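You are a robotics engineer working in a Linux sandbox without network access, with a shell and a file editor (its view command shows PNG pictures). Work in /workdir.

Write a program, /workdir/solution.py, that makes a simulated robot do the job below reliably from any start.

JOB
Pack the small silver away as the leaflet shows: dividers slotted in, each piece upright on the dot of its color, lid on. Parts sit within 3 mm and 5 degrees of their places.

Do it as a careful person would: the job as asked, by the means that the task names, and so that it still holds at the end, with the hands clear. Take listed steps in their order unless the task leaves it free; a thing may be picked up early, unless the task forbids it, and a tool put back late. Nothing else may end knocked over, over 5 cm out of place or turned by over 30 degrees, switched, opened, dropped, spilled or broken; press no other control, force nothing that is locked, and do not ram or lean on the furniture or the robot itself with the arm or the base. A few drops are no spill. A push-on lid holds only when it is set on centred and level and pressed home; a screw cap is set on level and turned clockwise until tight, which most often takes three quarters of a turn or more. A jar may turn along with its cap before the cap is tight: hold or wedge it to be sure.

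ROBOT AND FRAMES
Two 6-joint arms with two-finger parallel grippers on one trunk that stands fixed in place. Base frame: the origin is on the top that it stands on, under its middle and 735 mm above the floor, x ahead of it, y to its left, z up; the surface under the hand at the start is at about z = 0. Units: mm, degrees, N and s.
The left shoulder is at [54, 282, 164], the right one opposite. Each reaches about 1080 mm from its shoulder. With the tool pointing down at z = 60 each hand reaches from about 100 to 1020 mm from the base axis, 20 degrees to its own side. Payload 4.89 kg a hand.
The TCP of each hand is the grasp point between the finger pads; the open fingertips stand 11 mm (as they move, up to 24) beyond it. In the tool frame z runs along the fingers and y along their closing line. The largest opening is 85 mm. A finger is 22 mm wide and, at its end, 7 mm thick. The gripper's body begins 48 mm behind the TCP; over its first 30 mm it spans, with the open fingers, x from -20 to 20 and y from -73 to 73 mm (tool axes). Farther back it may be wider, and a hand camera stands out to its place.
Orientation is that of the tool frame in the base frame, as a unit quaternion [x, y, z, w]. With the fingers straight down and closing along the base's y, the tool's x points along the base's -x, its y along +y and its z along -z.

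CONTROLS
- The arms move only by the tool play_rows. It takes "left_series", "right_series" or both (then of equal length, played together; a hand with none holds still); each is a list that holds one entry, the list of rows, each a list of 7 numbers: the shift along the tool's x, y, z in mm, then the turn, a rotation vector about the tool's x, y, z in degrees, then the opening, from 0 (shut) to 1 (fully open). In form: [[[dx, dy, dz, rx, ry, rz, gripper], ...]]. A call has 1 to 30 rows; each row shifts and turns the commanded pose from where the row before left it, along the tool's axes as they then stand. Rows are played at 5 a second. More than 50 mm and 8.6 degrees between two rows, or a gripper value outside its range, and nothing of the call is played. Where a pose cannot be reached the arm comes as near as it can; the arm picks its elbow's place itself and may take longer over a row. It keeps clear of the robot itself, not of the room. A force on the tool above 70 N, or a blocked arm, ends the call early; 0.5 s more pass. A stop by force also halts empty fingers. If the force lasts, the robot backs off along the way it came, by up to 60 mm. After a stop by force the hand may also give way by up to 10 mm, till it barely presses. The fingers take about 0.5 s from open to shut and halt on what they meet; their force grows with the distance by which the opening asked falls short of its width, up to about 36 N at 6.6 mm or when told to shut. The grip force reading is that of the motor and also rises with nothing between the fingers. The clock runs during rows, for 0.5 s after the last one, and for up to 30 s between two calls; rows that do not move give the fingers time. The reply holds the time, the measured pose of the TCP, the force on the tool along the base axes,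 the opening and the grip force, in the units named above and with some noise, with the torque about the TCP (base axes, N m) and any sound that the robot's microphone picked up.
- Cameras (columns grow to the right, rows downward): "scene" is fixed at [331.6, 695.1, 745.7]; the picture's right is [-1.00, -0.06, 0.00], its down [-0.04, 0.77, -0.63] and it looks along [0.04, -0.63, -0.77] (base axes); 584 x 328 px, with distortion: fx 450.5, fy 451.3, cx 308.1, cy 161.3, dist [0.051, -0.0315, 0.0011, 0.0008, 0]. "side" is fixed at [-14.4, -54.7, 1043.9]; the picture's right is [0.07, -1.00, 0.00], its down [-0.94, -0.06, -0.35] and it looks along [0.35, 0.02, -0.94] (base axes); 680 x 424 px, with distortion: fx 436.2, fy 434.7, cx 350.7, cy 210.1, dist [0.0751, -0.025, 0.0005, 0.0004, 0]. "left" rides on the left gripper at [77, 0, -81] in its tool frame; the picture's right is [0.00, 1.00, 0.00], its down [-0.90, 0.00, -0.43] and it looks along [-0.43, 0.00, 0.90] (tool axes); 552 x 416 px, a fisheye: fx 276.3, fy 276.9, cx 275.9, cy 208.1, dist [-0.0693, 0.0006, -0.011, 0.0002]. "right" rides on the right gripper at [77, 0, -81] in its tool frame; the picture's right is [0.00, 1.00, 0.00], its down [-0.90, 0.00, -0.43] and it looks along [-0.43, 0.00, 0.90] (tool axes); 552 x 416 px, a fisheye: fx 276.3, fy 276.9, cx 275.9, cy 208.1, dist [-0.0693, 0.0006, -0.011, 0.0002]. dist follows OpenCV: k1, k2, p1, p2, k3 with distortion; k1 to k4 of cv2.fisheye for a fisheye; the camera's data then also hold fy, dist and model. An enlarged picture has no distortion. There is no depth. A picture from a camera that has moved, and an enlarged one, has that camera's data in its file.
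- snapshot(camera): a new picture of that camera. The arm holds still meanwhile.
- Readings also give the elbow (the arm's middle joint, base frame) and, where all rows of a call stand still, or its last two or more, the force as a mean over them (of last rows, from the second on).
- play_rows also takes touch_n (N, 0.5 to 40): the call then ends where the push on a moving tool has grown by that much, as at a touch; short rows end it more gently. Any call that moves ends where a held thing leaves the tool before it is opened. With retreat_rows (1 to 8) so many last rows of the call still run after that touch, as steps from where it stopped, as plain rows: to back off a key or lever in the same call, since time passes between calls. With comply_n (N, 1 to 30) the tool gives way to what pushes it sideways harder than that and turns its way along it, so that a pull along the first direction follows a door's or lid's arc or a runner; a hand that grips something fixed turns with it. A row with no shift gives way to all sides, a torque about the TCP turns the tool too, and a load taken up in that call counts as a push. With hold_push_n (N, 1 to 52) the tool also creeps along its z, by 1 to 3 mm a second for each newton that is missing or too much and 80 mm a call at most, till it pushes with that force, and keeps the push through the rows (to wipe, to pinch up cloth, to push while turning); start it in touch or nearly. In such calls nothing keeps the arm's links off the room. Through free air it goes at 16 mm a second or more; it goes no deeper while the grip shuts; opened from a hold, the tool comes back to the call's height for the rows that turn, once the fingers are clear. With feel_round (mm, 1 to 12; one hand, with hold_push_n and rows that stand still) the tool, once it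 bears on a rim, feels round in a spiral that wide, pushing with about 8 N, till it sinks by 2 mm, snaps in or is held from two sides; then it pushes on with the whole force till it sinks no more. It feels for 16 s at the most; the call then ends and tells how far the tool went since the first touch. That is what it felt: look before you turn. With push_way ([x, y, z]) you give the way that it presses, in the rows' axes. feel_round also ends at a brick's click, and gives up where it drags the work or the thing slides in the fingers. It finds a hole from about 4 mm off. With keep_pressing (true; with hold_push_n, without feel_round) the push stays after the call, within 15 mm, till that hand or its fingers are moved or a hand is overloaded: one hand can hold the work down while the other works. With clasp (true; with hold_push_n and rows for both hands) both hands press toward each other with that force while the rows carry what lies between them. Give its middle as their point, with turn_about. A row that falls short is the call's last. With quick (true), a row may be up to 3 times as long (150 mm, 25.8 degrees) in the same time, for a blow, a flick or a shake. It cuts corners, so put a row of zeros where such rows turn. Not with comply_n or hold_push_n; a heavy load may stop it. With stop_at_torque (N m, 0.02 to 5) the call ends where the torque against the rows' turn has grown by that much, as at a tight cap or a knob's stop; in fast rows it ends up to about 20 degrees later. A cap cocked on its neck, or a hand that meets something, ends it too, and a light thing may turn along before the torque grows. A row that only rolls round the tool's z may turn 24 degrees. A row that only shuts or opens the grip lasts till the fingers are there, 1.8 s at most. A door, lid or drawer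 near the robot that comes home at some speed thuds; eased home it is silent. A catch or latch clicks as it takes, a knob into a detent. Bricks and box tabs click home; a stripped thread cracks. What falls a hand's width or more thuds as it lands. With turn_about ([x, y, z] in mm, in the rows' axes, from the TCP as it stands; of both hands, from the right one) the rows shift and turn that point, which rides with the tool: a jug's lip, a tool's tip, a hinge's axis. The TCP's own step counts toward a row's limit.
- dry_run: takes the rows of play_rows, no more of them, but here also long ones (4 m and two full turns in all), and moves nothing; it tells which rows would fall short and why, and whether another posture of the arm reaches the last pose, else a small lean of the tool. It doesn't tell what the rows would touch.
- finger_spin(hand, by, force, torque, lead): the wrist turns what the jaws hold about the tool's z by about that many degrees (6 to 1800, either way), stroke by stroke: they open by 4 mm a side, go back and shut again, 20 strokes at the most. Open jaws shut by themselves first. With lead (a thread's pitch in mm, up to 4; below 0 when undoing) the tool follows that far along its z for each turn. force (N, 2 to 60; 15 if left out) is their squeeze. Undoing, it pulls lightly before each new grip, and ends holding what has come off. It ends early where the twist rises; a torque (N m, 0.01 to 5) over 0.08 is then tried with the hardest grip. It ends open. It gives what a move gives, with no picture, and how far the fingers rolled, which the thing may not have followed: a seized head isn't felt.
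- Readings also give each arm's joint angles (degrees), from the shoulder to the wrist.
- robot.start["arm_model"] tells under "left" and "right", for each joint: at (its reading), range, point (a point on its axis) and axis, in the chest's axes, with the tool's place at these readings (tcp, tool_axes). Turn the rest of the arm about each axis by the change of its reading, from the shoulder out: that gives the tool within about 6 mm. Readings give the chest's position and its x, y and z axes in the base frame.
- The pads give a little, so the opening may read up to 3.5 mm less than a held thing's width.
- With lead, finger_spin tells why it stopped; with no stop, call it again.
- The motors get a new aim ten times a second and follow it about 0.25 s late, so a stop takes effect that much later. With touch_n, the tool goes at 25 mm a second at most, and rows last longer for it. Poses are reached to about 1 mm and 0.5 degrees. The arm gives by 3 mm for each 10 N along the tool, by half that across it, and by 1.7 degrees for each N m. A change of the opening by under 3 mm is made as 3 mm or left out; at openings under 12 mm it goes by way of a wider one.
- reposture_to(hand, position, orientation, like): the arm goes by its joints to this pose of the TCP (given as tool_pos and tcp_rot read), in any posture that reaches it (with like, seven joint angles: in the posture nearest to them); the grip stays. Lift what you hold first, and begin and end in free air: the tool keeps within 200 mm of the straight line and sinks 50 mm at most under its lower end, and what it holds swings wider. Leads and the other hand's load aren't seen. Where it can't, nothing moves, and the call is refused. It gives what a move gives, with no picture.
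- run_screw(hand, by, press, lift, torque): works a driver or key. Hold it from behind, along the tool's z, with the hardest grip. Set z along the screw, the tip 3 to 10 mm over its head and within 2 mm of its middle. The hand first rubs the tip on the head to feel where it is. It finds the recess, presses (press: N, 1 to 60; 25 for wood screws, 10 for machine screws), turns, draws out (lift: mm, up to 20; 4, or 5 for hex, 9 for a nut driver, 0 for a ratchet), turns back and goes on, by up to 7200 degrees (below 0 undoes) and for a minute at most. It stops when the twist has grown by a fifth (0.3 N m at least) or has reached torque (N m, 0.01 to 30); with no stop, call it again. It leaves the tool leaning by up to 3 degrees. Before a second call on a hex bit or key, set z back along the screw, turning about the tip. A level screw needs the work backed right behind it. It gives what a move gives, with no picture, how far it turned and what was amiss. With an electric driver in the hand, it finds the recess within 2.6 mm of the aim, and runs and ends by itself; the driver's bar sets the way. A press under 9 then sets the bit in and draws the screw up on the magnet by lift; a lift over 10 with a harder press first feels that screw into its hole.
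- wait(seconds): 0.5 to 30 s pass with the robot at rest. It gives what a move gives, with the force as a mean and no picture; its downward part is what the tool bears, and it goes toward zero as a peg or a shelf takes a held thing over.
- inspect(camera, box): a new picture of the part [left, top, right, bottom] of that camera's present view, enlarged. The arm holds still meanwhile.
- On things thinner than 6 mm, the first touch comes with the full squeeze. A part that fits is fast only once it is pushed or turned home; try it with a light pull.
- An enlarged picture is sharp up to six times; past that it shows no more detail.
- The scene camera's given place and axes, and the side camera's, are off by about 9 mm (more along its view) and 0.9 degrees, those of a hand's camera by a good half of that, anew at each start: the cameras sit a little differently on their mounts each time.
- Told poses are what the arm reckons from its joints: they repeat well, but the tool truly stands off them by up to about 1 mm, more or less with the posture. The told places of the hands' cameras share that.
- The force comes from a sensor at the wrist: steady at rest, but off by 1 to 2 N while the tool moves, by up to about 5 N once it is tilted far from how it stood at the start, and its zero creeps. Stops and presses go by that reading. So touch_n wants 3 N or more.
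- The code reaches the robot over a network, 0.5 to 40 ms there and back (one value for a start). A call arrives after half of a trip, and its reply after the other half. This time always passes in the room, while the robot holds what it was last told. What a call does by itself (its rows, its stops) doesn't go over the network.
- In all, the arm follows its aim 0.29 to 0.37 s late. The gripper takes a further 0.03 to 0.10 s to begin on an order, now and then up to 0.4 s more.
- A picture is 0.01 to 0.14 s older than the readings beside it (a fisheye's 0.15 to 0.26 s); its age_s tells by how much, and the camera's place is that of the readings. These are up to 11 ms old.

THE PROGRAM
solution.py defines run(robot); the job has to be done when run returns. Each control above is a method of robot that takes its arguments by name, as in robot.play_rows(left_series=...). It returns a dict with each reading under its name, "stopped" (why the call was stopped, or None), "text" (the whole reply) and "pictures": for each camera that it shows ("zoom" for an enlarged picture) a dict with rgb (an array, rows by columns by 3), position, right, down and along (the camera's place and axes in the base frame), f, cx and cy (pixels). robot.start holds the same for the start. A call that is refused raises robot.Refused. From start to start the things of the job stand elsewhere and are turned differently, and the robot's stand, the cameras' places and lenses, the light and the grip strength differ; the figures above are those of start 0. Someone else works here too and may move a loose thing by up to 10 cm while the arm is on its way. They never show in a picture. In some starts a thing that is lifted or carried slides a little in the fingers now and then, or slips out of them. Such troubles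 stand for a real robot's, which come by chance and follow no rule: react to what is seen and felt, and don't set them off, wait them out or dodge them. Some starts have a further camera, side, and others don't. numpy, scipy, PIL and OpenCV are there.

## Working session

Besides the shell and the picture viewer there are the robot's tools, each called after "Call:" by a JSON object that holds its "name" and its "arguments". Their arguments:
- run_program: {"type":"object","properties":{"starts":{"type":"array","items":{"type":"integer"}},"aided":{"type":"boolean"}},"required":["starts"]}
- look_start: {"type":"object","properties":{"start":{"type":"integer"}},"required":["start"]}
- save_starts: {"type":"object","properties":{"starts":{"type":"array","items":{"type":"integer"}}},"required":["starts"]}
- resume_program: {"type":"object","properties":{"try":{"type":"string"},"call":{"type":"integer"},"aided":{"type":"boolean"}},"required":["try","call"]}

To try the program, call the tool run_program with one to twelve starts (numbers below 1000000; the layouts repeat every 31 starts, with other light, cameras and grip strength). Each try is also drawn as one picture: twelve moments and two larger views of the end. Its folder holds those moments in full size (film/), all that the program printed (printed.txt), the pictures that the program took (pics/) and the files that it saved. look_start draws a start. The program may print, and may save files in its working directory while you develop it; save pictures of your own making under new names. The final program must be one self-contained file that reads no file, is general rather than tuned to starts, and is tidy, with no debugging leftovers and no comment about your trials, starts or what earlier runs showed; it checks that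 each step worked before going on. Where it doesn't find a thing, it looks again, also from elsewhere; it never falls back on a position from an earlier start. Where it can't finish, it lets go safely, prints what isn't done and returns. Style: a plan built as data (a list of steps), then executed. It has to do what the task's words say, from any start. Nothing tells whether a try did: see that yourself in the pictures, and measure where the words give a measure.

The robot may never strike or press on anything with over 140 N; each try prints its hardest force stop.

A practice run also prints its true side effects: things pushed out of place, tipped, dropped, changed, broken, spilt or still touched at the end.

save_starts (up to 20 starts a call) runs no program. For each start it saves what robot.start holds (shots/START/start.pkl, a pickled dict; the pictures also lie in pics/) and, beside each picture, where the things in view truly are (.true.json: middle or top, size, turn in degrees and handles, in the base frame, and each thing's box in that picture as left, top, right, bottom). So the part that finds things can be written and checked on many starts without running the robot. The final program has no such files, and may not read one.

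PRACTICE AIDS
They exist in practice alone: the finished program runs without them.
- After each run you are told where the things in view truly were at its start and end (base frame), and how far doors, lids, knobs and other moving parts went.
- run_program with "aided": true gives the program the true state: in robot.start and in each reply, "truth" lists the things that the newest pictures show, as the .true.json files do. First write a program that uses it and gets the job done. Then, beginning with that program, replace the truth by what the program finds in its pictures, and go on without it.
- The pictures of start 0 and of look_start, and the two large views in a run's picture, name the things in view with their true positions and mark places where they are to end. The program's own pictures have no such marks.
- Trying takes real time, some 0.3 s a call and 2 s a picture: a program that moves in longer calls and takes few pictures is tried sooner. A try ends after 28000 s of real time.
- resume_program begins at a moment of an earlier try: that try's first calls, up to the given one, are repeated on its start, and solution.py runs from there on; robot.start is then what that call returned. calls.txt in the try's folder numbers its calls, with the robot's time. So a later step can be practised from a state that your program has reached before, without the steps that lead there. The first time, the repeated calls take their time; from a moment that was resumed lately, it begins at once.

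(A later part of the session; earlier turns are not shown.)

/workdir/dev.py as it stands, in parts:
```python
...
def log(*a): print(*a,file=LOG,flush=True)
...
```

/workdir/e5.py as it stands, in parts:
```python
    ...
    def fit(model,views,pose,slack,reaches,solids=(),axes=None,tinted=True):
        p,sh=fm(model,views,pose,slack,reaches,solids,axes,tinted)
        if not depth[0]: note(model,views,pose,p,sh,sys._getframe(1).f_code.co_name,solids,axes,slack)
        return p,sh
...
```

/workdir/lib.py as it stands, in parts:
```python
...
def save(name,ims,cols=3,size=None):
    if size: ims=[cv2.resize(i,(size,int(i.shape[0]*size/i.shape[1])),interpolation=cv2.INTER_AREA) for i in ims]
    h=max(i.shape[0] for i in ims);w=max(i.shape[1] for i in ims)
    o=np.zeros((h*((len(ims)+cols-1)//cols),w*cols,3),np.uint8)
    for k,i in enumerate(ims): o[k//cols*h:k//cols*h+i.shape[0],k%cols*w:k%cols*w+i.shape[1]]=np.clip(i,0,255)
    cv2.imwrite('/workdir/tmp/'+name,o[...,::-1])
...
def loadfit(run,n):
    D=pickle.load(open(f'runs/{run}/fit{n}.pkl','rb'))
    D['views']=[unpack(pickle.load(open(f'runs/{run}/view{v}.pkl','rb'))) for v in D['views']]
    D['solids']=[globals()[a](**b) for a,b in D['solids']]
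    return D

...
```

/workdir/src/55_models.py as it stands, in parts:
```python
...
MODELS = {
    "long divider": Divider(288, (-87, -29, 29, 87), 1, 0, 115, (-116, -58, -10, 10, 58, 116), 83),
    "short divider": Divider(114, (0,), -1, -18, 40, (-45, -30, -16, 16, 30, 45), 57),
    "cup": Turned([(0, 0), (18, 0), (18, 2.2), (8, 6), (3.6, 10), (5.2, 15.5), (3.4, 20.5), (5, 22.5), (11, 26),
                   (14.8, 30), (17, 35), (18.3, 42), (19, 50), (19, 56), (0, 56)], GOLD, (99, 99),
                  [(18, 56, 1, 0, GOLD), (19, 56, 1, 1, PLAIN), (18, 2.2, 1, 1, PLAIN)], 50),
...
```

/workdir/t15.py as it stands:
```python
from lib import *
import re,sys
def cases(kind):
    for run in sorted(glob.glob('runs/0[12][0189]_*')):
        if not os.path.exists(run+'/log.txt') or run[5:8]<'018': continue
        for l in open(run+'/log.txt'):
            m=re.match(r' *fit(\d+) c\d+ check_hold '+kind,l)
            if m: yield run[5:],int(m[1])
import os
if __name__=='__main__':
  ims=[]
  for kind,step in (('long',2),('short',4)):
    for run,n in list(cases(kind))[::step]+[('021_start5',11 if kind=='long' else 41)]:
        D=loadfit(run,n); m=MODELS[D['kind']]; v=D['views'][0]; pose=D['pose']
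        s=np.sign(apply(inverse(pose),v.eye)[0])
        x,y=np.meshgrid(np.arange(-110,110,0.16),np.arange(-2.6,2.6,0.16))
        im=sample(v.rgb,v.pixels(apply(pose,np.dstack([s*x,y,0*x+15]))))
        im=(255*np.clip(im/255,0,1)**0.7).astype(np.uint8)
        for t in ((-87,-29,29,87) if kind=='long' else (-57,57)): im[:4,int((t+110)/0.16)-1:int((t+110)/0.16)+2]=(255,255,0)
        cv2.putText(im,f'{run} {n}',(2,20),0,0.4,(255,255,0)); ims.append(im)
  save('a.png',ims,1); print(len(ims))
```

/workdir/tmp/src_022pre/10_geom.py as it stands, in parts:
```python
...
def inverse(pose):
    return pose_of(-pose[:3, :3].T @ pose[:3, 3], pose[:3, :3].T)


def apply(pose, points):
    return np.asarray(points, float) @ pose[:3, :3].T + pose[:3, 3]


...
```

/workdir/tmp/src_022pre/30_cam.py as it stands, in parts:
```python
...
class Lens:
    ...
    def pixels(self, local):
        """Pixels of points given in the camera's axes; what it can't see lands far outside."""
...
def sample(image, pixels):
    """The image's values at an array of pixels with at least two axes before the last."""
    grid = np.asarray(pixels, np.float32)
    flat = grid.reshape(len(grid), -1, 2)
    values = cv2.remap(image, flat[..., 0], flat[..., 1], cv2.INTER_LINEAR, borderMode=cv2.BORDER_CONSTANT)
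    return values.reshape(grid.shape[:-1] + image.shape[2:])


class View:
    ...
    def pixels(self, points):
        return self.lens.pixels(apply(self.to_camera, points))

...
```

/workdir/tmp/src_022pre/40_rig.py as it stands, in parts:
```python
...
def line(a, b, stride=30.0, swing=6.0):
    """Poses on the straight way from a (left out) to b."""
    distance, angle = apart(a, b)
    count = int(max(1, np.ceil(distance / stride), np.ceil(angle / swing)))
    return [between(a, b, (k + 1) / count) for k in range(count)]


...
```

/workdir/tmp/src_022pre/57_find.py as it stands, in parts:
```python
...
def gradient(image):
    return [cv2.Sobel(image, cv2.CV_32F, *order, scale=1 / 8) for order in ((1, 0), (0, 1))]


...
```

```bash
cd /workdir && cat src/80_job.py dev_common.py dev.py mk.sh
```

```text
# ---------------------------------------------------------------- the job

ALLOWED_SHIFT, ALLOWED_TURN = 2.0, 3.5
ATTEMPTS = 10


def places_for(*kinds):
    return [(kind, number) for kind in kinds for number in range(COUNTS[kind])]


class Packer(Handler):
    """Carries out the steps of the plan."""

    def __init__(self, robot):
        super().__init__(robot)
        self.upset = False

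    def home_of(self, kind, number):
        """A place in the box's frame."""
        if kind in PIECES:
            dots = [dot for dot, taker in zip(DOTS, self.dot_kinds) if taker == kind]
            return pose_of(dots[number] + MODELS[kind].height / 2 * UP)
        return SEATS[kind][number]

    def off_place(self, thing, goal):
        """A thing's shift from its goal, and the turn as far as that matters."""
        turns = [apart(goal @ symmetry, thing.pose)[1] for symmetry in Slab.symmetries]
        return (inverse(goal) @ thing.pose)[:3, 3], thing.tilt if thing.kind in PIECES else min(turns)

    def looks_in_place(self, thing, goal):
        shift, turn = self.off_place(thing, goal)
        return np.linalg.norm(shift) < ALLOWED_SHIFT and turn < ALLOWED_TURN

    def feels_in_place(self, thing, goal):
        """Whether a divider is in its slots and, once pressed, stands on the box's floor at both ends."""
        shift, turn = self.off_place(thing, goal)
        if np.linalg.norm(shift[:2]) > 4 or turn > 15:
            return False
        thing.pose = goal
        heights = self.feel_ends(thing)
        if min(heights) < -5:
            self.lose(thing)
        if max(heights) > 2.5:
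            slope = np.diff(heights)[0] / np.diff(thing.model.press_places)[0]
            thing.pose = nudged(goal, (0, 0, np.mean(heights), 0, -np.degrees(np.arctan(slope)), 0))
        return max(heights) <= 2.5

    def is_in_place(self, thing, goal):
        """Checks where a thing is: a divider in the box by touch, anything else by sight."""
        if thing.kind in DIVIDERS and self.feels_in_place(thing, goal):
            return True
        if not self.examine(thing):
            self.lose(thing)
        return thing.kind not in DIVIDERS and self.looks_in_place(thing, goal)

    def choose(self, kind, home):
        """The thing to put in this place: the one that is there already, else the nearest, one that lies last."""
        free = [thing for thing in self.things if thing.kind == kind and (thing.home is None or np.allclose(thing.home, home))]
        return min(free, key=lambda thing: apart(thing.pose, self.box @ home)[0] + 300 * (thing.tilt > 8) * (thing.centre[2] < 40))

    def catch_up(self):
        """After a mishap, looks for the box and for whatever has gone missing."""
        if self.upset:
            self.find_box()
            self.upset = False
        self.find_missing()

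    def pack(self, kind, number):
        """Gets a thing of this kind into its place and sees that it is there."""
        self.catch_up()
        home = self.home_of(kind, number)
        thing, goal = self.choose(kind, home), self.box @ home
        for _ in range(7):
            if self.is_in_place(thing, goal):
                thing.home = home
                return
            if kind in DIVIDERS and thing.tilt > 45:
                self.stand_up(thing)
                continue
            move = self.next_move(thing, goal)
            if (move is None or move.cost > 22) and self.make_room(thing, goal):
                continue
            if move is None:
                raise Trouble(f"no way to take the {kind}")
            self.pick(thing, move.grasp, move.fetch)
            self.put(move.goals)
        raise Trouble(f"the {kind} does not stay in its place")

    def check_pieces(self):
        """Looks at the pieces in the box once more and puts right those that are not on their dots."""
        self.find_box()
        wrong = []
        for side in (-1, 1):
            corners = apply(self.box, rectangle_edges(62, 78, 25).points + (0, 72 * side, 0))
            views = self.look(corners, 250, (14, 26), 3)
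            for kind, number in places_for(*PIECES):
                home = self.home_of(kind, number)
                thing = self.choose(kind, home)
                if side * (home[1, 3] + 1) > 0 and not (self.measure(thing, views) and self.looks_in_place(thing, self.box @ home)):
                    wrong.append((kind, number))
        for kind, number in wrong:
            self.pack(kind, number)

    def close_box(self):
        self.catch_up()
        if self.beside_box(self.choose("lid", SEATS["lid"][0]).centre) > 50:
            self.check_pieces()
        self.pack("lid", 0)

    def clear_hands(self):
        for hand in self.hands():
            self.arms[hand].set_jaw(FULL_OPENING)
            if np.abs(self.arms[hand].joints - PARKED).max() > 3:
                self.swing(self.arms[hand], READY)

    def carry_out(self, step):
        """Tries a step till it works; gives False if it does not."""
        for _ in range(ATTEMPTS):
            try:
                if self.hand:
                    self.recover()
                step.action(self, *step.details)
                return True
            except (Trouble, self.robot.Refused) as trouble:
                print(f"{step.name}: {trouble}")
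                self.upset = True
        return False


@dataclass
class Step:
    name: str
    action: callable
    details: tuple = ()


def make_plan():
    """The steps in the leaflet's order."""
    return [Step("find the box and the things", Packer.get_to_know),
            *[Step(f"pack {kind} {number + 1} of {COUNTS[kind]}", Packer.pack, (kind, number))
              for kind, number in places_for(*DIVIDERS, *PIECES)],
            Step("check the pieces and put the lid on", Packer.close_box),
            Step("take the hands away", Packer.clear_hands)]


def run(robot):
    packer, plan = Packer(robot), make_plan()
    for k, step in enumerate(plan):
        if not packer.carry_out(step):
            packer.carry_out(plan[-1])
            print("Not done: " + "; ".join(left.name for left in plan[k:-1] or plan[k:]))
            return
    print("The box is packed and its lid is on.")
import pickle, time
np.set_printoptions(precision=2,suppress=True,linewidth=170)
def pack(v):
    return dict(hand=v.hand,tool=v.tool,corr=v.correction,lens=(v.lens.focal,v.lens.centre,v.lens.fisheye),jpg=cv2.imencode('.jpg',np.clip(v.rgb,0,255).astype(np.uint8),[cv2.IMWRITE_JPEG_QUALITY,97,cv2.IMWRITE_JPEG_SAMPLING_FACTOR,cv2.IMWRITE_JPEG_SAMPLING_FACTOR_444])[1],fr=cv2.imencode('.png',(v.open_view*255).astype(np.uint8))[1])
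def unpack(d,corr=None):
    if corr is None: corr=d.get('corr',np.zeros(6))
    v=View.__new__(View); v.hand=d['hand']; v.tool=d['tool']; v.lens=Lens(*d['lens'])
    v.rgb=(d['rgb'] if 'rgb' in d else cv2.imdecode(d['jpg'],1)).astype(np.float32); v.open_view=(d['free'] if 'free' in d else cv2.imdecode(d['fr'],0)).astype(np.float32)/255; v.correct(corr); return v
NAME={'cordial cup':'cup','pepper pot':'pepper pot','salt cellar':'salt cellar','storage box lid':'lid','long divider':'long divider','short divider':'short divider'}


# ======== development instrumentation
import sys, os
LOG=open('log.txt','w')
def log(*a): print(*a,file=LOG,flush=True)
class Spy:
    def __init__(s,r): s.r=r; s.start=r.start; s.Refused=r.Refused; s.truth=[]; s.n=0; s.last=None
    def __getattr__(s,name):
        f=getattr(s.r,name)
        def g(**k):
            s.n+=1
            try: o=f(**k)
            except s.Refused as e:
                log('REFUSED',s.n,name,e); raise
            if o.get('pictures') and 'truth' in o: s.truth=o['truth']
            if o.get('stopped') and 'as was asked' not in o['stopped']: print('STOP',s.n,o['stopped']); log('STOP',s.n,o['text'])
            elif 'hold_push_n' in k or o.get('stopped'):
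                h='left' if 'left_series' in k else 'right'
                log('   call',s.n,{a:b for a,b in k.items() if 'series' not in a},'pos',o[h+'_tool_pos'],'F',o[h+'_wrist_force'],'T',o[h+'_torque'],'touch' if o.get('stopped') else '',[l for l in o['text'].split('\n') if 'sound' in l or 'heard' in l])
            elif name=='dry_run' and 'fall short' in o['text']: log('   dry',s.n,o['text'][:300])
            s.last=o
            return o
        return g
def true_of(spy,kind,pos):
    c=[t for t in spy.truth if NAME.get(t['name'])==kind]
    return min(c,key=lambda t:np.linalg.norm(np.array(t['centre'])-pos)) if c else None
def state_of(c):
    return dict(arms={h:dict(correction=a.correction,balance=a.balance,jaw=a.jaw,outlook=a.outlook.astype(np.float16),lens=vars(a.lens),frame=a.frame) for h,a in c.arms.items()},boxes=c.boxes,dots=c.dot_kinds,things=[(t.kind,t.pose,t.home) for t in c.things],leaflet=[vars(s) for s in c.leaflet],mat=c.mat and vars(c.mat),holders=[(t.kind,t.pose) for t in c.holders],hand=c.hand,last_seen=c.last_seen,random=c.random)
def restore(c,d):
    for h,a in c.arms.items():
        e=d['arms'][h]; a.correction,a.balance,a.jaw,a.outlook,a.lens,a.frame=e['correction'],e['balance'],e['jaw'],e['outlook'].astype(np.float32),Lens(**e['lens']),e['frame']
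    c.boxes,c.dot_kinds,c.hand,c.last_seen,c.random=d['boxes'],d['dots'],d['hand'],d['last_seen'],d['random']
    c.things=[Thing(*t) for t in d['things']]; c.leaflet=[Block(**s) for s in d['leaflet']]; c.mat=Block(**d['mat']); c.holders=[Thing(*s) if isinstance(s,tuple) else Thing(DIVIDERS[int(s['size'][0]<200)],s['pose']@pose_of((0,0,11))) for s in d['holders']]
def instrument(spy):
    g=globals(); fm=g['fit_model']; cnt=[0]; t0=time.time(); seen={}
    depth=[0]
    def note(model,views,pose,p,sh,who,solids=(),axes=None,slack=None):
        kind=[k for k,m in MODELS.items() if m is model][0]
        t=true_of(spy,kind,p[:3,3])
        err=f'err={np.round(p[:3,3]-t["centre"]+(12*p[:3,2] if kind=="lid" else 0),1)} tt={t.get("tilt")}' if t else ''
        cnt[0]+=1
        log(f'  fit{cnt[0]} c{spy.n} {who} {kind} sh={sh:.2f} at={np.round(p[:3,3],1)} mv={apart(p,pose)[0]:.1f}/{apart(p,pose)[1]:.1f} t={angle_between(p[:3,2],UP):.1f} y={yaw_of(p):.1f} {err}')
        for v in views:
            if not hasattr(v,'num'):
                v.num=len(seen); seen[v.num]=1; pickle.dump(pack(v),open(f'view{v.num}.pkl','wb'))
        pickle.dump(dict(views=[v.num for v in views],kind=kind,pose=pose,out=p,truth=t,solids=[(type(s).__name__,vars(s)) for s in solids],axes=axes,slack=slack,who=who,share=sh),open(f'fit{cnt[0]}.pkl','wb'))
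    def fit(model,views,pose,slack,reaches,solids=(),axes=None,tinted=True):
        p,sh=fm(model,views,pose,slack,reaches,solids,axes,tinted)
        if not depth[0]: note(model,views,pose,p,sh,sys._getframe(1).f_code.co_name,solids,axes,slack)
        return p,sh
    g['fit_model']=fit
    fs,fh=g['fit_slab'],g['fit_held']
    def slab(model,views,pose,solids):
        depth[0]+=1; p,sh=fs(model,views,pose,solids); depth[0]-=1; note(model,views,pose,p,sh,'slab',solids); return p,sh
    def held(model,view,pose,pads):
        depth[0]+=1; p,sh=fh(model,view,pose,pads); depth[0]-=1; note(model,[view],pose,p,sh,'held',axes=pads); return p,sh
    g['fit_slab'],g['fit_held']=slab,held
    def wrap(cls,name,fmt):
        f=getattr(cls,name)
        def w(self,*a,**k):
            t=time.time(); r=f(self,*a,**k); m=fmt(self,a,r)
            if m: log(f' {name} c{spy.n} {time.time()-t:.1f}s',m)
            return r
        setattr(cls,name,w)
    wrap(Handler,'next_move',lambda s,a,r:f'{a[0].kind} {a[0].centre} tilt {a[0].tilt:.0f} -> '+(f'{r.fetch.hand} cost {r.cost:.1f}/{r.fetch.cost:.1f} slant {angle_between(r.grasp.tool[:3,2],-UP):.0f} legs {len(r.fetch.shifts)} goals {len(r.goals)} {r.goals[0][:3,3]}' if r else 'None'))
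    for nm in ('lower','slot_in'): wrap(Handler,nm,lambda s,a,r:f'short {s.short_of(a[0].pose):.1f} goal {a[0].pose[:3,3]} {yaw_of(a[0].pose):.2f}')
    wrap(Handler,'press_home',lambda s,a,r:f'short {s.short_of(a[0]):.1f}')
    wrap(Handler,'feel_ends',lambda s,a,r:f'{np.array(r)}')
    wrap(Handler,'pull_free',lambda s,a,r:f'free {s.free_force} now {s.arm.read("wrist_force")}')
    wrap(Handler,'plan_passing',lambda s,a,r:f'{r[1].hand} pinch {r[0].contact} w {r[0].width:.1f} cost {r[1].cost:.1f} take {r[3].contact}')
    wrap(Handler,'stand_up',lambda s,a,r:'done')
    wrap(Cell,'find_box',lambda s,a,r:f'{s.box[:3,3]} {yaw_of(s.box):.2f}')
    hs=Divider.has_slid
    def slid(m,view,pose):
        r=hs(m,view,pose); cnt[0]+=1; view.num=len(seen); seen[view.num]=1; pickle.dump(pack(view),open(f'view{view.num}.pkl','wb'))
        kind=[k for k,x in MODELS.items() if x is m][0]; t=true_of(spy,kind,pose[:3,3])
        pickle.dump(dict(views=[view.num],kind=kind,pose=pose,out=pose,truth=t,solids=[],who='slid'),open(f'fit{cnt[0]}.pkl','wb'))
        log(f'  fit{cnt[0]} c{spy.n} has_slid {r}',f'err={np.round(pose[:3,3]-t["centre"],1)} ttilt={t.get("tilt")}' if t else ''); return r
    Divider.has_slid=slid
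    wrap(Handler,'pick',lambda s,a,r:f'opening {s.arm.opening} F {s.arm.read("wrist_force")}')
    wrap(Handler,'shows',lambda s,a,r:not r and f'NOT SHOWN {a[1].kind} {a[1].centre}')
    wrap(Handler,'put_back',lambda s,a,r:'done')
    wrap(Cell,'fit_box',lambda s,a,r:f'{r[0][:3,3]-s.box[:3,3]} {yaw_of(r[0])-yaw_of(s.box):.2f} sh={r[1]:.2f}')
    wrap(Cell,'candidates',lambda s,a,r:f'{a[0]} '+' '.join(f'{t.centre}{t.tilt:.0f}{"!" if u else "?"}' for t,u in r[:8]))
    ts=Cell.take_stock; ks=[0]
    def take(self,views):
        ks[0]+=1; pickle.dump(dict(views=[pack(v) for v in views],state=state_of(self)),open(f'stock{ks[0]}.pkl','wb')); log(f' stock{ks[0]} c{spy.n}',len(views),self.missing()); ts(self,views)
    Cell.take_stock=take
    rec=Handler.recover
    def recover(self):
        rec(self); pickle.dump(state_of(self),open(f'state{spy.n}.pkl','wb')); log(f' state{spy.n}')
    Handler.recover=recover
    co=Packer.carry_out
    def carry(self,step):
        log('==',step.name,f'c{spy.n} {time.time()-t0:.0f}s'); return co(self,step)
    Packer.carry_out=carry
    pr=print
    def both(*a,**k):
        if 'file' not in k: pr('!!',*a,file=LOG,flush=True)
        pr(*a,**k)
    g['print']=both
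final_run=run
def run(robot):
    spy=Spy(robot); instrument(spy)
    if 'RESUME' in globals():
        d=pickle.loads(__import__('base64').b64decode(RESUME[0])); init=Packer.__init__; mp=make_plan
        spy.start=dict(robot.start,pictures={h:robot.snapshot(camera=h)['pictures'][h] for h in HANDS}); spy.n=RESUME[2]+2
        def start(self,r): init(self,r); restore(self,d)
        Packer.__init__=start; globals()['make_plan']=lambda: mp()[RESUME[1]:RESUME[3]]
    final_run(spy)
#!/bin/bash
cat src/*.py dev_common.py dev.py "$@" > solution.py
```

```bash
cd /workdir && grep -E "has_slid|^!!|^==| pick |slot_in|put_back" runs/024_start102/log.txt | cut -c1-200; cat vf.py lib.py t17.py
```

```text
== find the box and the things c0 0s
!! find the box and the things: the right arm did not get to its pose
== pack long divider 1 of 1 c181 259s
 pick c216 13.0s opening 2.7 F [ 0.  -0.9  0.5]
  fit13 c220 has_slid False err=[ 0.6  0.6 -0.1] ttilt=0
  fit14 c231 has_slid False err=[ 0.2 -0.1 -0.3] ttilt=0
 slot_in c238 15.1s short -0.7 goal [235.29  47.    35.34] -89.93
== pack short divider 1 of 4 c252 323s
 pick c278 18.0s opening 2.7 F [ 0.6  0.1 -0.8]
  fit18 c282 has_slid True err=[ 0.  -0.2 -0.4] ttilt=0
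!! pack short divider 1 of 4: the short divider has slid in the fingers
 put_back c297 15.4s done
 pick c336 15.0s opening 2.7 F [ 0.5  0.1 -0.6]
  fit22 c340 has_slid True err=[-0.2 -0.   1. ] ttilt=0
!! pack short divider 1 of 4: the short divider has slid in the fingers
 put_back c355 15.0s done
 pick c394 17.0s opening 2.7 F [ 0.3  0.6 -0.7]
  fit26 c398 has_slid True err=[0.2 0.1 0.4] ttilt=0
!! pack short divider 1 of 4: the short divider has slid in the fingers
 put_back c413 16.6s done
 pick c452 17.9s opening 2.7 F [ 0.1  0.7 -0.6]
  fit30 c456 has_slid True err=[ 0.3 -0.2 -0.5] ttilt=0
!! pack short divider 1 of 4: the short divider has slid in the fingers
 put_back c471 18.1s done
 pick c510 16.6s opening 2.7 F [ 0.6  0.6 -0.1]
  fit34 c514 has_slid True err=[-0.4 -0.1 -0.2] ttilt=0
!! pack short divider 1 of 4: the short divider has slid in the fingers
 put_back c529 20.3s done
 pick c568 16.6s opening 2.7 F [ 0.6  0.8 -0.4]
  fit38 c572 has_slid True err=[ 0.2 -0.5 -0.1] ttilt=1
!! pack short divider 1 of 4: the short divider has slid in the fingers
 put_back c587 15.0s done
 pick c626 15.0s opening 2.7 F [ 0.4  0.6 -0.4]
  fit42 c630 has_slid True err=[-0.   0.5 -0.2] ttilt=0
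!! pack short divider 1 of 4: the short divider has slid in the fingers
 put_back c645 15.1s done
 pick c684 15.7s opening 2.7 F [ 0.3  0.2 -0.5]
  fit46 c688 has_slid True err=[-0.3 -0.5 -0.1] ttilt=0
!! pack short divider 1 of 4: the short divider has slid in the fingers
 put_back c703 15.7s done
 pick c744 18.5s opening 2.7 F [ 0.8  0.5 -0.4]
  fit50 c748 has_slid True err=[ 0.  -0.1  0. ] ttilt=0
!! pack short divider 1 of 4: the short divider has slid in the fingers
 put_back c763 16.3s done
 pick c802 16.4s opening 2.7 F [ 0.1  0.1 -0.7]
  fit54 c806 has_slid True err=[-0.   0.3  0.1] ttilt=0
!! pack short divider 1 of 4: the short divider has slid in the fingers
== take the hands away c806 842s
 put_back c821 16.3s done
!! Not done: pack short divider 1 of 4; pack short divider 2 of 4; pack short divider 3 of 4; pack short divider 4 of 4; pack cup 1 of 6; pack cup 2 of 6; pack cup 3 of 6; pack cup 4 of 6; pack cup 5 
from lib import *
import sys
run=sys.argv[1]; ims=[]
for n in sys.argv[2:]:
    D=pickle.load(open(f'runs/{run}/fit{n}.pkl','rb')); m=MODELS[D['kind']]
    for v in D['views']:
        v=unpack(pickle.load(open(f'runs/{run}/view{v}.pkl','rb'))); s=max(1,int(700/v.rgb.shape[1]))
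        im=cv2.resize((255*np.clip(v.rgb/255,0,1)**0.7*(0.6+0.4*v.open_view[...,None])).astype(np.uint8),None,fx=s,fy=s,interpolation=cv2.INTER_CUBIC)
        im=draw(v,D['out'],m.edges(apply(inverse(D['out']),v.eye)),im,(255,255,0),s)
        print(n,v.rgb.shape,v.lens.focal); ims.append(im)
save('a.png',ims,min(3,len(ims)))
import glob
exec(''.join(open(f).read() for f in sorted(glob.glob('/workdir/src/*.py'))+['/workdir/dev_common.py']))
def draw(v,pose,edges,im=None,col=(255,255,0),s=1):
    if im is None: im=cv2.resize((255*np.clip(v.rgb/255,0,1)**0.75).astype(np.uint8),None,fx=s,fy=s,interpolation=cv2.INTER_CUBIC)
    for p in v.pixels(apply(pose,edges.points)):
        cv2.circle(im,tuple(int(x) for x in ((p+.5)*s-.5)*16),16,col,-1,cv2.LINE_AA,4)
    return im
def save(name,ims,cols=3,size=None):
    if size: ims=[cv2.resize(i,(size,int(i.shape[0]*size/i.shape[1])),interpolation=cv2.INTER_AREA) for i in ims]
    h=max(i.shape[0] for i in ims);w=max(i.shape[1] for i in ims)
    o=np.zeros((h*((len(ims)+cols-1)//cols),w*cols,3),np.uint8)
    for k,i in enumerate(ims): o[k//cols*h:k//cols*h+i.shape[0],k%cols*w:k%cols*w+i.shape[1]]=np.clip(i,0,255)
    cv2.imwrite('/workdir/tmp/'+name,o[...,::-1])
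NAME={'cordial cup':'cup','pepper pot':'pepper pot','salt cellar':'salt cellar','storage box lid':'lid','long divider':'long divider','short divider':'short divider'}
def wb(v,d):
    v=unpack(v); v.rgb*=np.float32(np.array([200,190,165])/d['floor']*d['floor'].mean()/185); return v

def loadfit(run,n):
    D=pickle.load(open(f'runs/{run}/fit{n}.pkl','rb'))
    D['views']=[unpack(pickle.load(open(f'runs/{run}/view{v}.pkl','rb'))) for v in D['views']]
    D['solids']=[globals()[a](**b) for a,b in D['solids']]
    return D

exec('def restore'+open('/workdir/dev.py').read().split('def restore')[1].split('def instrument')[0])
class FakeArm(Arm):
    def __init__(s,hand): s.hand=hand; s.q=READY.copy()
    joints=property(lambda s:s.q)
def offline(path):
    c=Packer.__new__(Packer); c.arms={h:FakeArm(h) for h in HANDS}; c.ruled_out=[]; c.held=None
    restore(c,pickle.load(open(path,'rb'))); return c
from t15 import *
for kind in ('long','short'):
    out=[]
    for run,n in cases(kind):
        if run=='021_start15' and n>15: continue
        D=loadfit(run,n); m=MODELS[D['kind']]; v=D['views'][0]; pose=D['pose']
        e=apply(inverse(pose),v.eye)[0]
        if e>0: pose=pose@Slab.symmetries[1]
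        if kind=='short' and abs(e)<80: continue
        r=m.has_slid(v,pose); t=[m.has_slid(v,pose@pose_of((0,0,5))@pose_of(axes=rot_y(a))@pose_of((0,0,-5))) for a in (-10,-6,-3,3,6,10)]+[m.has_slid(v,shifted(pose,d*UP)) for d in (4,8)]
        out.append(''.join('.X'[int(a)] for a in t)+(f'[{run}:{n}]' if r else ''))
    print(kind,' '.join(out))
```

```bash
cd /workdir && for s in 101 115; do echo $s; grep -E "has_slid|^!!|^==| pick |slot_in|put_back" runs/024_start$s/log.txt | head -60 | cut -c1-200; done
```

```text
101
== find the box and the things c0 0s
== pack long divider 1 of 1 c164 279s
 pick c186 12.1s opening 2.9 F [-0.8  0.1 -0.9]
  fit17 c190 has_slid False err=[-0.9  0.1 -0.5] ttilt=0
  fit18 c201 has_slid True err=[-0.3  0.1 -0.3] ttilt=0
!! pack long divider 1 of 1: the long divider has slid in the fingers
 put_back c220 21.6s done
 pick c252 12.4s opening 2.9 F [-0.7 -0.4 -0.6]
  fit22 c256 has_slid True err=[-0.   0.2  0.4] ttilt=0
!! pack long divider 1 of 1: the long divider has slid in the fingers
 put_back c265 14.1s done
 pick c297 10.6s opening 2.9 F [-0.7 -0.4 -0.6]
  fit26 c301 has_slid False err=[-0.2  0.9  0.6] ttilt=0
  fit27 c312 has_slid True err=[-0.5  0.2  0.1] ttilt=0
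!! pack long divider 1 of 1: the long divider has slid in the fingers
 put_back c331 20.7s done
 pick c367 12.1s opening 2.9 F [ 0.7 -0.3 -1.3]
  fit31 c371 has_slid False err=[-0.2 -0.   0.1] ttilt=1
  fit32 c382 has_slid False err=[ 0.1 -0.3  0.4] ttilt=1
 slot_in c389 16.1s short -0.1 goal [235.33  46.98  35.04] -89.95
== pack short divider 1 of 4 c403 495s
 pick c423 16.0s opening 2.9 F [-0.5 -0.2 -0.4]
  fit36 c427 has_slid False err=[-0.2  0.3  0.4] ttilt=0
  fit37 c438 has_slid False err=[0.4 0.6 0.4] ttilt=0
 slot_in c461 32.0s short 0.7 goal [235.41 -40.02  35.04] 0.05
== pack short divider 2 of 4 c475 567s
 pick c498 11.0s opening 2.9 F [-0.6 -0.2 -0.8]
  fit41 c502 has_slid False err=[0.1 0.4 0.4] ttilt=0
  fit42 c513 has_slid False err=[ 0.2 -0.3  0.1] ttilt=0
 slot_in c520 19.4s short 0.2 goal [234.93  18.15  34.97] 0.10
== pack short divider 3 of 4 c534 621s
 pick c558 12.3s opening 2.9 F [-0.7 -0.1 -0.3]
  fit46 c562 has_slid False err=[0.4 0.2 0.4] ttilt=0
  fit47 c573 has_slid False err=[ 0.8  0.6 -0.4] ttilt=0
 slot_in c580 14.9s short 0.1 goal [234.83  76.15  34.97] 0.10
== pack short divider 4 of 4 c594 671s
 pick c617 10.2s opening 2.9 F [-0.3 -0.2 -0.7]
  fit51 c621 has_slid False err=[-0.2  0.7  0.7] ttilt=0
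  fit52 c632 has_slid False err=[-0.6  0.   0.1] ttilt=0
 slot_in c647 20.2s short 0.4 goal [234.72 134.15  34.97] 0.10
== pack cup 1 of 6 c661 724s
 pick c684 9.8s opening 36.7 F [-0.6 -0.4 -1.2]
== pack cup 2 of 6 c707 757s
 pick c729 11.7s opening 36.5 F [-0.4 -0.3 -0.9]
== pack cup 3 of 6 c752 793s
 pick c774 11.0s opening 36.5 F [-0.7 -0.5 -1.4]
== pack cup 4 of 6 c797 828s
 pick c821 10.7s opening 36.5 F [-0.9 -1.2 -1. ]
== pack cup 5 of 6 c844 869s
 pick c866 11.2s opening 36.7 F [-0.5 -0.9 -1.2]
== pack cup 6 of 6 c889 907s
 pick c911 9.5s opening 37.7 F [-1.  -0.9 -1.7]
== pack pepper pot 1 of 2 c934 940s
 pick c956 10.4s opening 32.4 F [-1.3 -0.7 -1.5]
== pack pepper pot 2 of 2 c979 975s
 pick c1001 10.0s opening 32.4 F [-0.8 -1.2 -1.7]
== pack salt cellar 1 of 2 c1024 1010s
 pick c1046 9.5s opening 37.9 F [-1.3 -0.3 -2.1]
== pack salt cellar 2 of 2 c1069 1041s
 pick c1091 10.3s opening 38.4 F [-0.7 -0.6 -2. ]
115
== find the box and the things c0 0s
== pack long divider 1 of 1 c157 269s
 pick c179 11.8s opening 2.9 F [-0.6 -0.3 -0.8]
  fit15 c183 has_slid False err=[ 0.7  0.  -0.3] ttilt=0
  fit16 c194 has_slid False err=[ 0.5  0.6 -0.4] ttilt=0
 slot_in c201 15.5s short -0.9 goal [235.75  47.06  35.55] 89.97
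== pack short divider 1 of 4 c215 321s
!! STOP 238 stopped in row 9 (right hand): the held thing left the tool; the commanded pose is now the measured one
!! pack short divider 1 of 4: the right arm was stopped in row 9 (right hand): the held thing left the tool; the commanded pose is now the measured one
 pick c293 16.7s opening 2.9 F [-0.4 -0.2 -0.4]
  fit24 c297 has_slid True err=[1.2 0.7 1.8] ttilt=3
!! pack short divider 1 of 4: the short divider has slid in the fingers
 put_back c312 16.0s done
 pick c351 16.6s opening 2.9 F [-0.1  0.  -0.4]
  fit28 c355 has_slid True err=[ 0.8 -0.3 16.2] ttilt=1
!! pack short divider 1 of 4: the short divider has slid in the fingers
 put_back c374 30.0s done
 pick c413 19.0s opening 2.9 F [-0.4 -0.2 -0.3]
!! STOP 415 stopped in row 7 (right hand): the held thing left the tool; the commanded pose is now the measured one
!! pack short divider 1 of 4: the right arm was stopped in row 7 (right hand): the held thing left the tool; the commanded pose is now the measured one
 pick c469 17.3s opening 2.9 F [-0.5 -0.4 -0.4]
  fit36 c473 has_slid False err=[ 1.6  0.3 -0.5] ttilt=0
  fit37 c484 has_slid False err=[ 1.2  0.6 -0. ] ttilt=1
 slot_in c491 18.3s short -0.5 goal [235.11 -40.08  35.32] -0.01
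== pack short divider 2 of 4 c505 623s
 pick c528 11.5s opening 2.9 F [-1.2 -0.3 -0.5]
  fit41 c532 has_slid False err=[ 1.2  0.3 -0.4] ttilt=0
  fit42 c543 has_slid False err=[1.1 0.8 0.2] ttilt=0
 slot_in c550 13.9s short -1.1 goal [235.74  18.06  35.55] -0.03
== pack short divider 3 of 4 c564 671s
!! pack short divider 3 of 4: no way to take the lying short divider
!! pack short divider 3 of 4: no way to take the lying short divider
!! pack short divider 3 of 4: no way to take the lying short divider
!! pack short divider 3 of 4: no way to take the lying short divider
!! pack short divider 3 of 4: no way to take the lying short divider
!! pack short divider 3 of 4: no way to take the lying short divider
!! pack short divider 3 of 4: no way to take the lying short divider
!! pack short divider 3 of 4: no way to take the lying short divider
!! pack short divider 3 of 4: no way to take the lying short divider
!! pack short divider 3 of 4: no way to take the lying short divider
== take the hands away c731 819s
!! Not done: pack short divider 3 of 4; pack short divider 4 of 4; pack cup 1 of 6; pack cup 2 of 6; pack cup 3 of 6; pack cup 4 of 6; pack cup 5 of 6; pack cup 6 of 6; pack pepper pot 1 of 2; pack pe
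```

```bash
cd /workdir && cat > t23.py <<'E'
from lib import *
import sys
ims=[]
for a in sys.argv[1:]:
    run,n=a.split(':'); D=loadfit(run,n); m=MODELS[D['kind']]; v=D['views'][0]
    im=(255*np.clip(v.rgb/255,0,1)**0.7*(0.6+0.4*v.open_view[...,None])).astype(np.uint8)
    for x in (-22,-3.5,3.5,10):
        p=v.pixels(apply(D['pose'],np.array([(m.mark+x,-2.75,15),(m.mark+x,2.75,15)])))
        cv2.line(im,tuple(p[0].astype(int).tolist()),tuple(p[1].astype(int).tolist()),(255,255,0),1)
    cv2.putText(im,a,(5,20),0,0.6,(255,0,0),2); ims.append(im); print(im.shape)
save('a.png',ims,3,500)
E
python3 t23.py 024_start102:18 024_start102:22 024_start102:14 024_start101:17 024_start101:18 024_start101:22
```

```text
(552, 552, 3)
(552, 552, 3)
(552, 552, 3)
(552, 552, 3)
(552, 552, 3)
(552, 552, 3)
```

View /workdir/tmp/a.png

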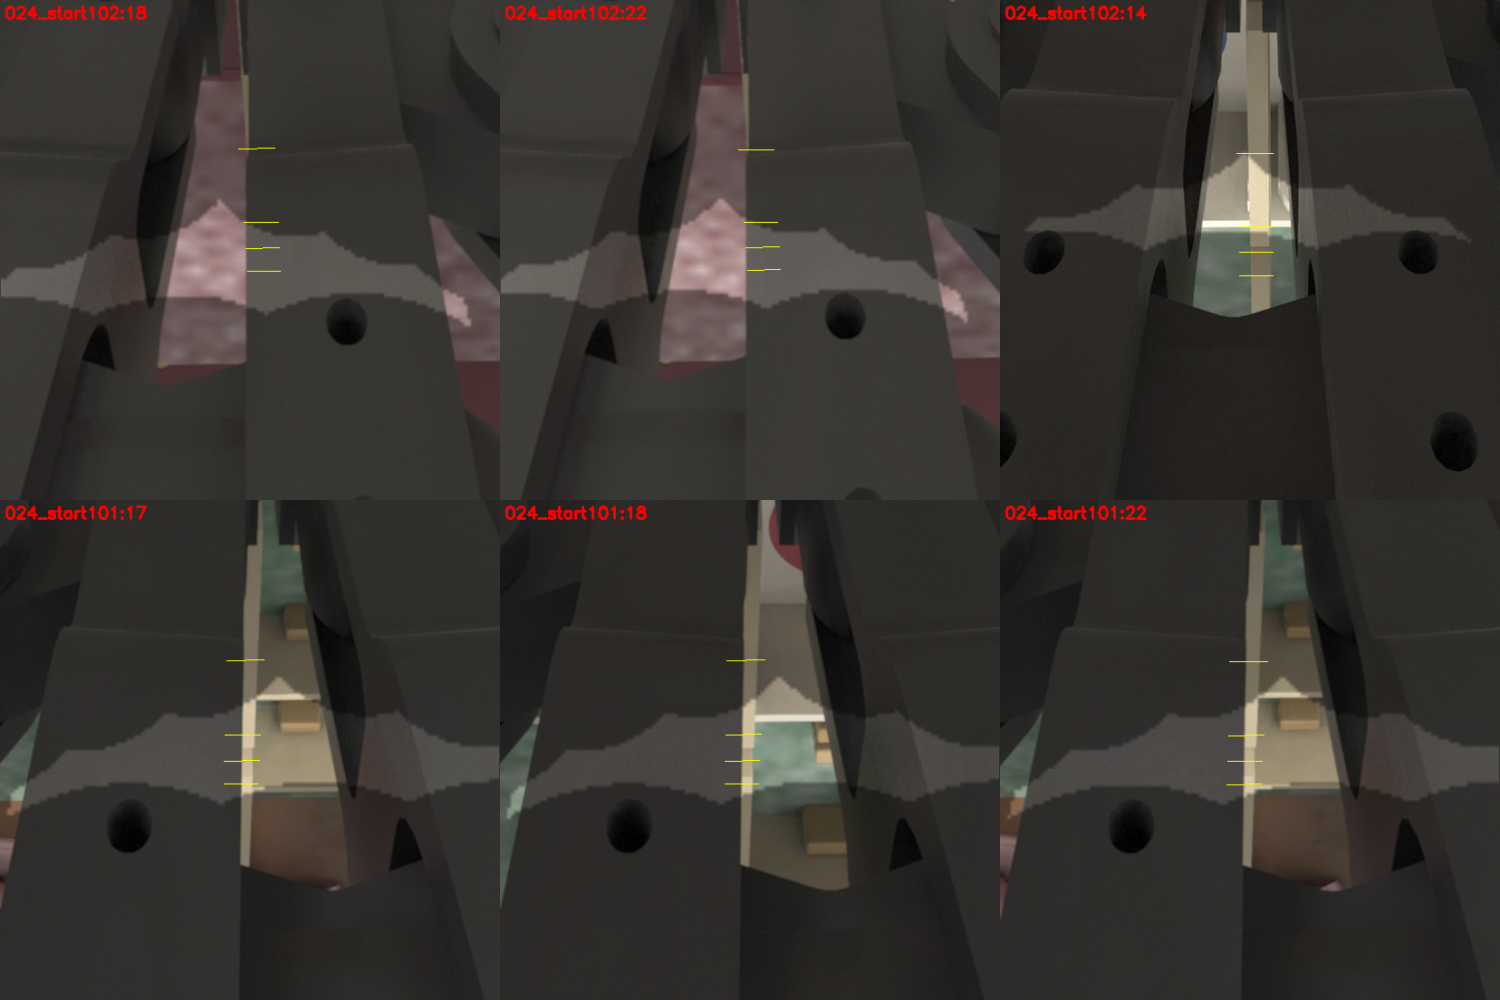

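```bash
cd /workdir && cat > t24.py <<'E'
from lib import *
import re,collections
def stats(self,view,pose):
    step = 0.25
    x, y = np.meshgrid(np.arange(-22, 10, step), np.arange(-2.75, 2.8, step))
    strip = np.log(sample(view.rgb, view.pixels(apply(pose, np.dstack([self.mark + x, y, 0 * x + self.height / 2])))) + 15)
    flanks = np.linalg.norm(np.gradient(strip[:, :40].mean(1), axis=0), axis=1)
    width = int(self.size[1] / step)
    middle = width // 2 + (flanks[:-width] * flanks[width:]).argmax()
    slope = ndimage.gaussian_filter1d(strip[middle - 2:middle + 3].mean(0), 1 / step, axis=0, order=1, mode="nearest")
    change = np.linalg.norm(slope, axis=1) / step
    change *= change == ndimage.maximum_filter1d(change, 9)
    return y[middle,0],change[x[0] < -3.5].max(),change[np.abs(x[0]) <= 3.5].max()
def cases():
    for d in sorted(glob.glob('runs/02[234]_*')):
        for l in open(d+'/log.txt'):
            m=re.match(r'\s+fit(\d+) c\d+ has_slid (\w+)',l)
            if m: yield d[5:],int(m[1]),m[2]
if __name__=='__main__':
    G=collections.defaultdict(list)
    for run,n,r in cases():
        D=loadfit(run,n); m=MODELS[D['kind']]; v=D['views'][0]
        c=apply(inverse(D['pose']),v.eye)[1]
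        G[(round(c,0),run,v.hand[0],D['kind'][0])].append(stats(m,v,D['pose']))
    for k in sorted(G,key=lambda k:abs(k[0])):
        a=np.array(G[k]); print(k,len(a),'mid',a[:,0].min(),a[:,0].max(),'before %.3f'%a[:,1].max(),'at %.3f'%a[:,2].min())
E
python3 t24.py
```

```text
(np.float64(0.0), '024_start101', 'l', 'l') 2 mid 0.25 0.5 before 0.008 at 0.222
(np.float64(-1.0), '022_start15', 'r', 's') 6 mid 0.25 0.5 before 0.011 at 0.059
(np.float64(-1.0), '022_start15', 'l', 's') 2 mid 0.25 0.25 before 0.033 at 0.396
(np.float64(-1.0), '023_start15', 'r', 'l') 2 mid 0.25 0.25 before 0.013 at 0.187
(np.float64(-1.0), '023_start15', 'r', 's') 8 mid 0.0 0.25 before 0.018 at 0.064
(np.float64(1.0), '023_start5', 'r', 'l') 2 mid 0.25 0.25 before 0.011 at 0.139
(np.float64(1.0), '023_start5', 'r', 's') 8 mid 0.25 0.5 before 0.024 at 0.079
(np.float64(1.0), '024_start104', 'r', 'l') 2 mid 0.0 0.0 before 0.015 at 0.149
(np.float64(1.0), '024_start104', 'r', 's') 7 mid 0.0 0.25 before 0.034 at 0.081
(np.float64(-1.0), '024_start114', 'r', 'l') 2 mid 0.25 0.25 before 0.013 at 0.175
(np.float64(-1.0), '024_start114', 'r', 's') 8 mid 0.0 0.25 before 0.036 at 0.070
(np.float64(-1.0), '024_start115', 'r', 'l') 2 mid 0.0 0.0 before 0.017 at 0.211
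(np.float64(-1.0), '024_start115', 'r', 's') 6 mid -0.75 0.25 before 0.321 at 0.095
(np.float64(2.0), '024_start104', 'r', 's') 1 mid 0.25 0.25 before 0.014 at 0.562
(np.float64(2.0), '024_start112', 'r', 'l') 2 mid 0.25 0.25 before 0.011 at 0.159
(np.float64(2.0), '024_start112', 'r', 's') 3 mid 0.25 0.25 before 0.017 at 0.074
(np.float64(-2.0), '024_start113', 'r', 'l') 2 mid 0.25 0.25 before 0.015 at 0.144
(np.float64(-2.0), '024_start113', 'r', 's') 8 mid 0.25 0.5 before 0.035 at 0.112
(np.float64(-3.0), '023_start7', 'r', 's') 2 mid 0.5 0.5 before 0.019 at 0.049
(np.float64(3.0), '024_start102', 'l', 'l') 2 mid 0.5 0.5 before 0.012 at 0.207
(np.float64(3.0), '024_start110', 'r', 'l') 2 mid 0.5 0.5 before 0.013 at 0.136
(np.float64(3.0), '024_start110', 'r', 's') 8 mid 0.25 0.5 before 0.035 at 0.116
(np.float64(3.0), '024_start112', 'r', 's') 5 mid 0.0 0.25 before 0.023 at 0.068
(np.float64(-4.0), '023_start7', 'r', 'l') 2 mid 0.5 0.5 before 0.009 at 0.754
(np.float64(-4.0), '023_start7', 'r', 's') 6 mid 0.25 0.5 before 0.024 at 0.286
(np.float64(-4.0), '024_start106', 'r', 'l') 1 mid 0.0 0.0 before 0.007 at 0.091
(np.float64(-5.0), '024_start106', 'r', 'l') 1 mid 0.0 0.0 before 0.008 at 0.118
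(np.float64(-5.0), '024_start106', 'r', 's') 8 mid 0.0 0.25 before 0.027 at 0.067
(np.float64(5.0), '024_start111', 'r', 'l') 2 mid 0.25 0.25 before 0.012 at 0.083
(np.float64(5.0), '024_start111', 'r', 's') 8 mid 0.0 0.25 before 0.014 at 0.065
(np.float64(7.0), '023_start2', 'r', 'l') 2 mid 0.25 0.25 before 0.011 at 0.142
(np.float64(7.0), '023_start2', 'r', 's') 8 mid 0.0 0.25 before 0.038 at 0.070
(np.float64(-8.0), '024_start101', 'r', 'l') 5 mid 1.0 1.25 before 0.075 at 0.116
(np.float64(-8.0), '024_start101', 'r', 's') 8 mid 0.5 1.25 before 0.037 at 0.122
(np.float64(10.0), '024_start102', 'r', 's') 10 mid -0.75 -0.25 before 0.120 at 0.003
```

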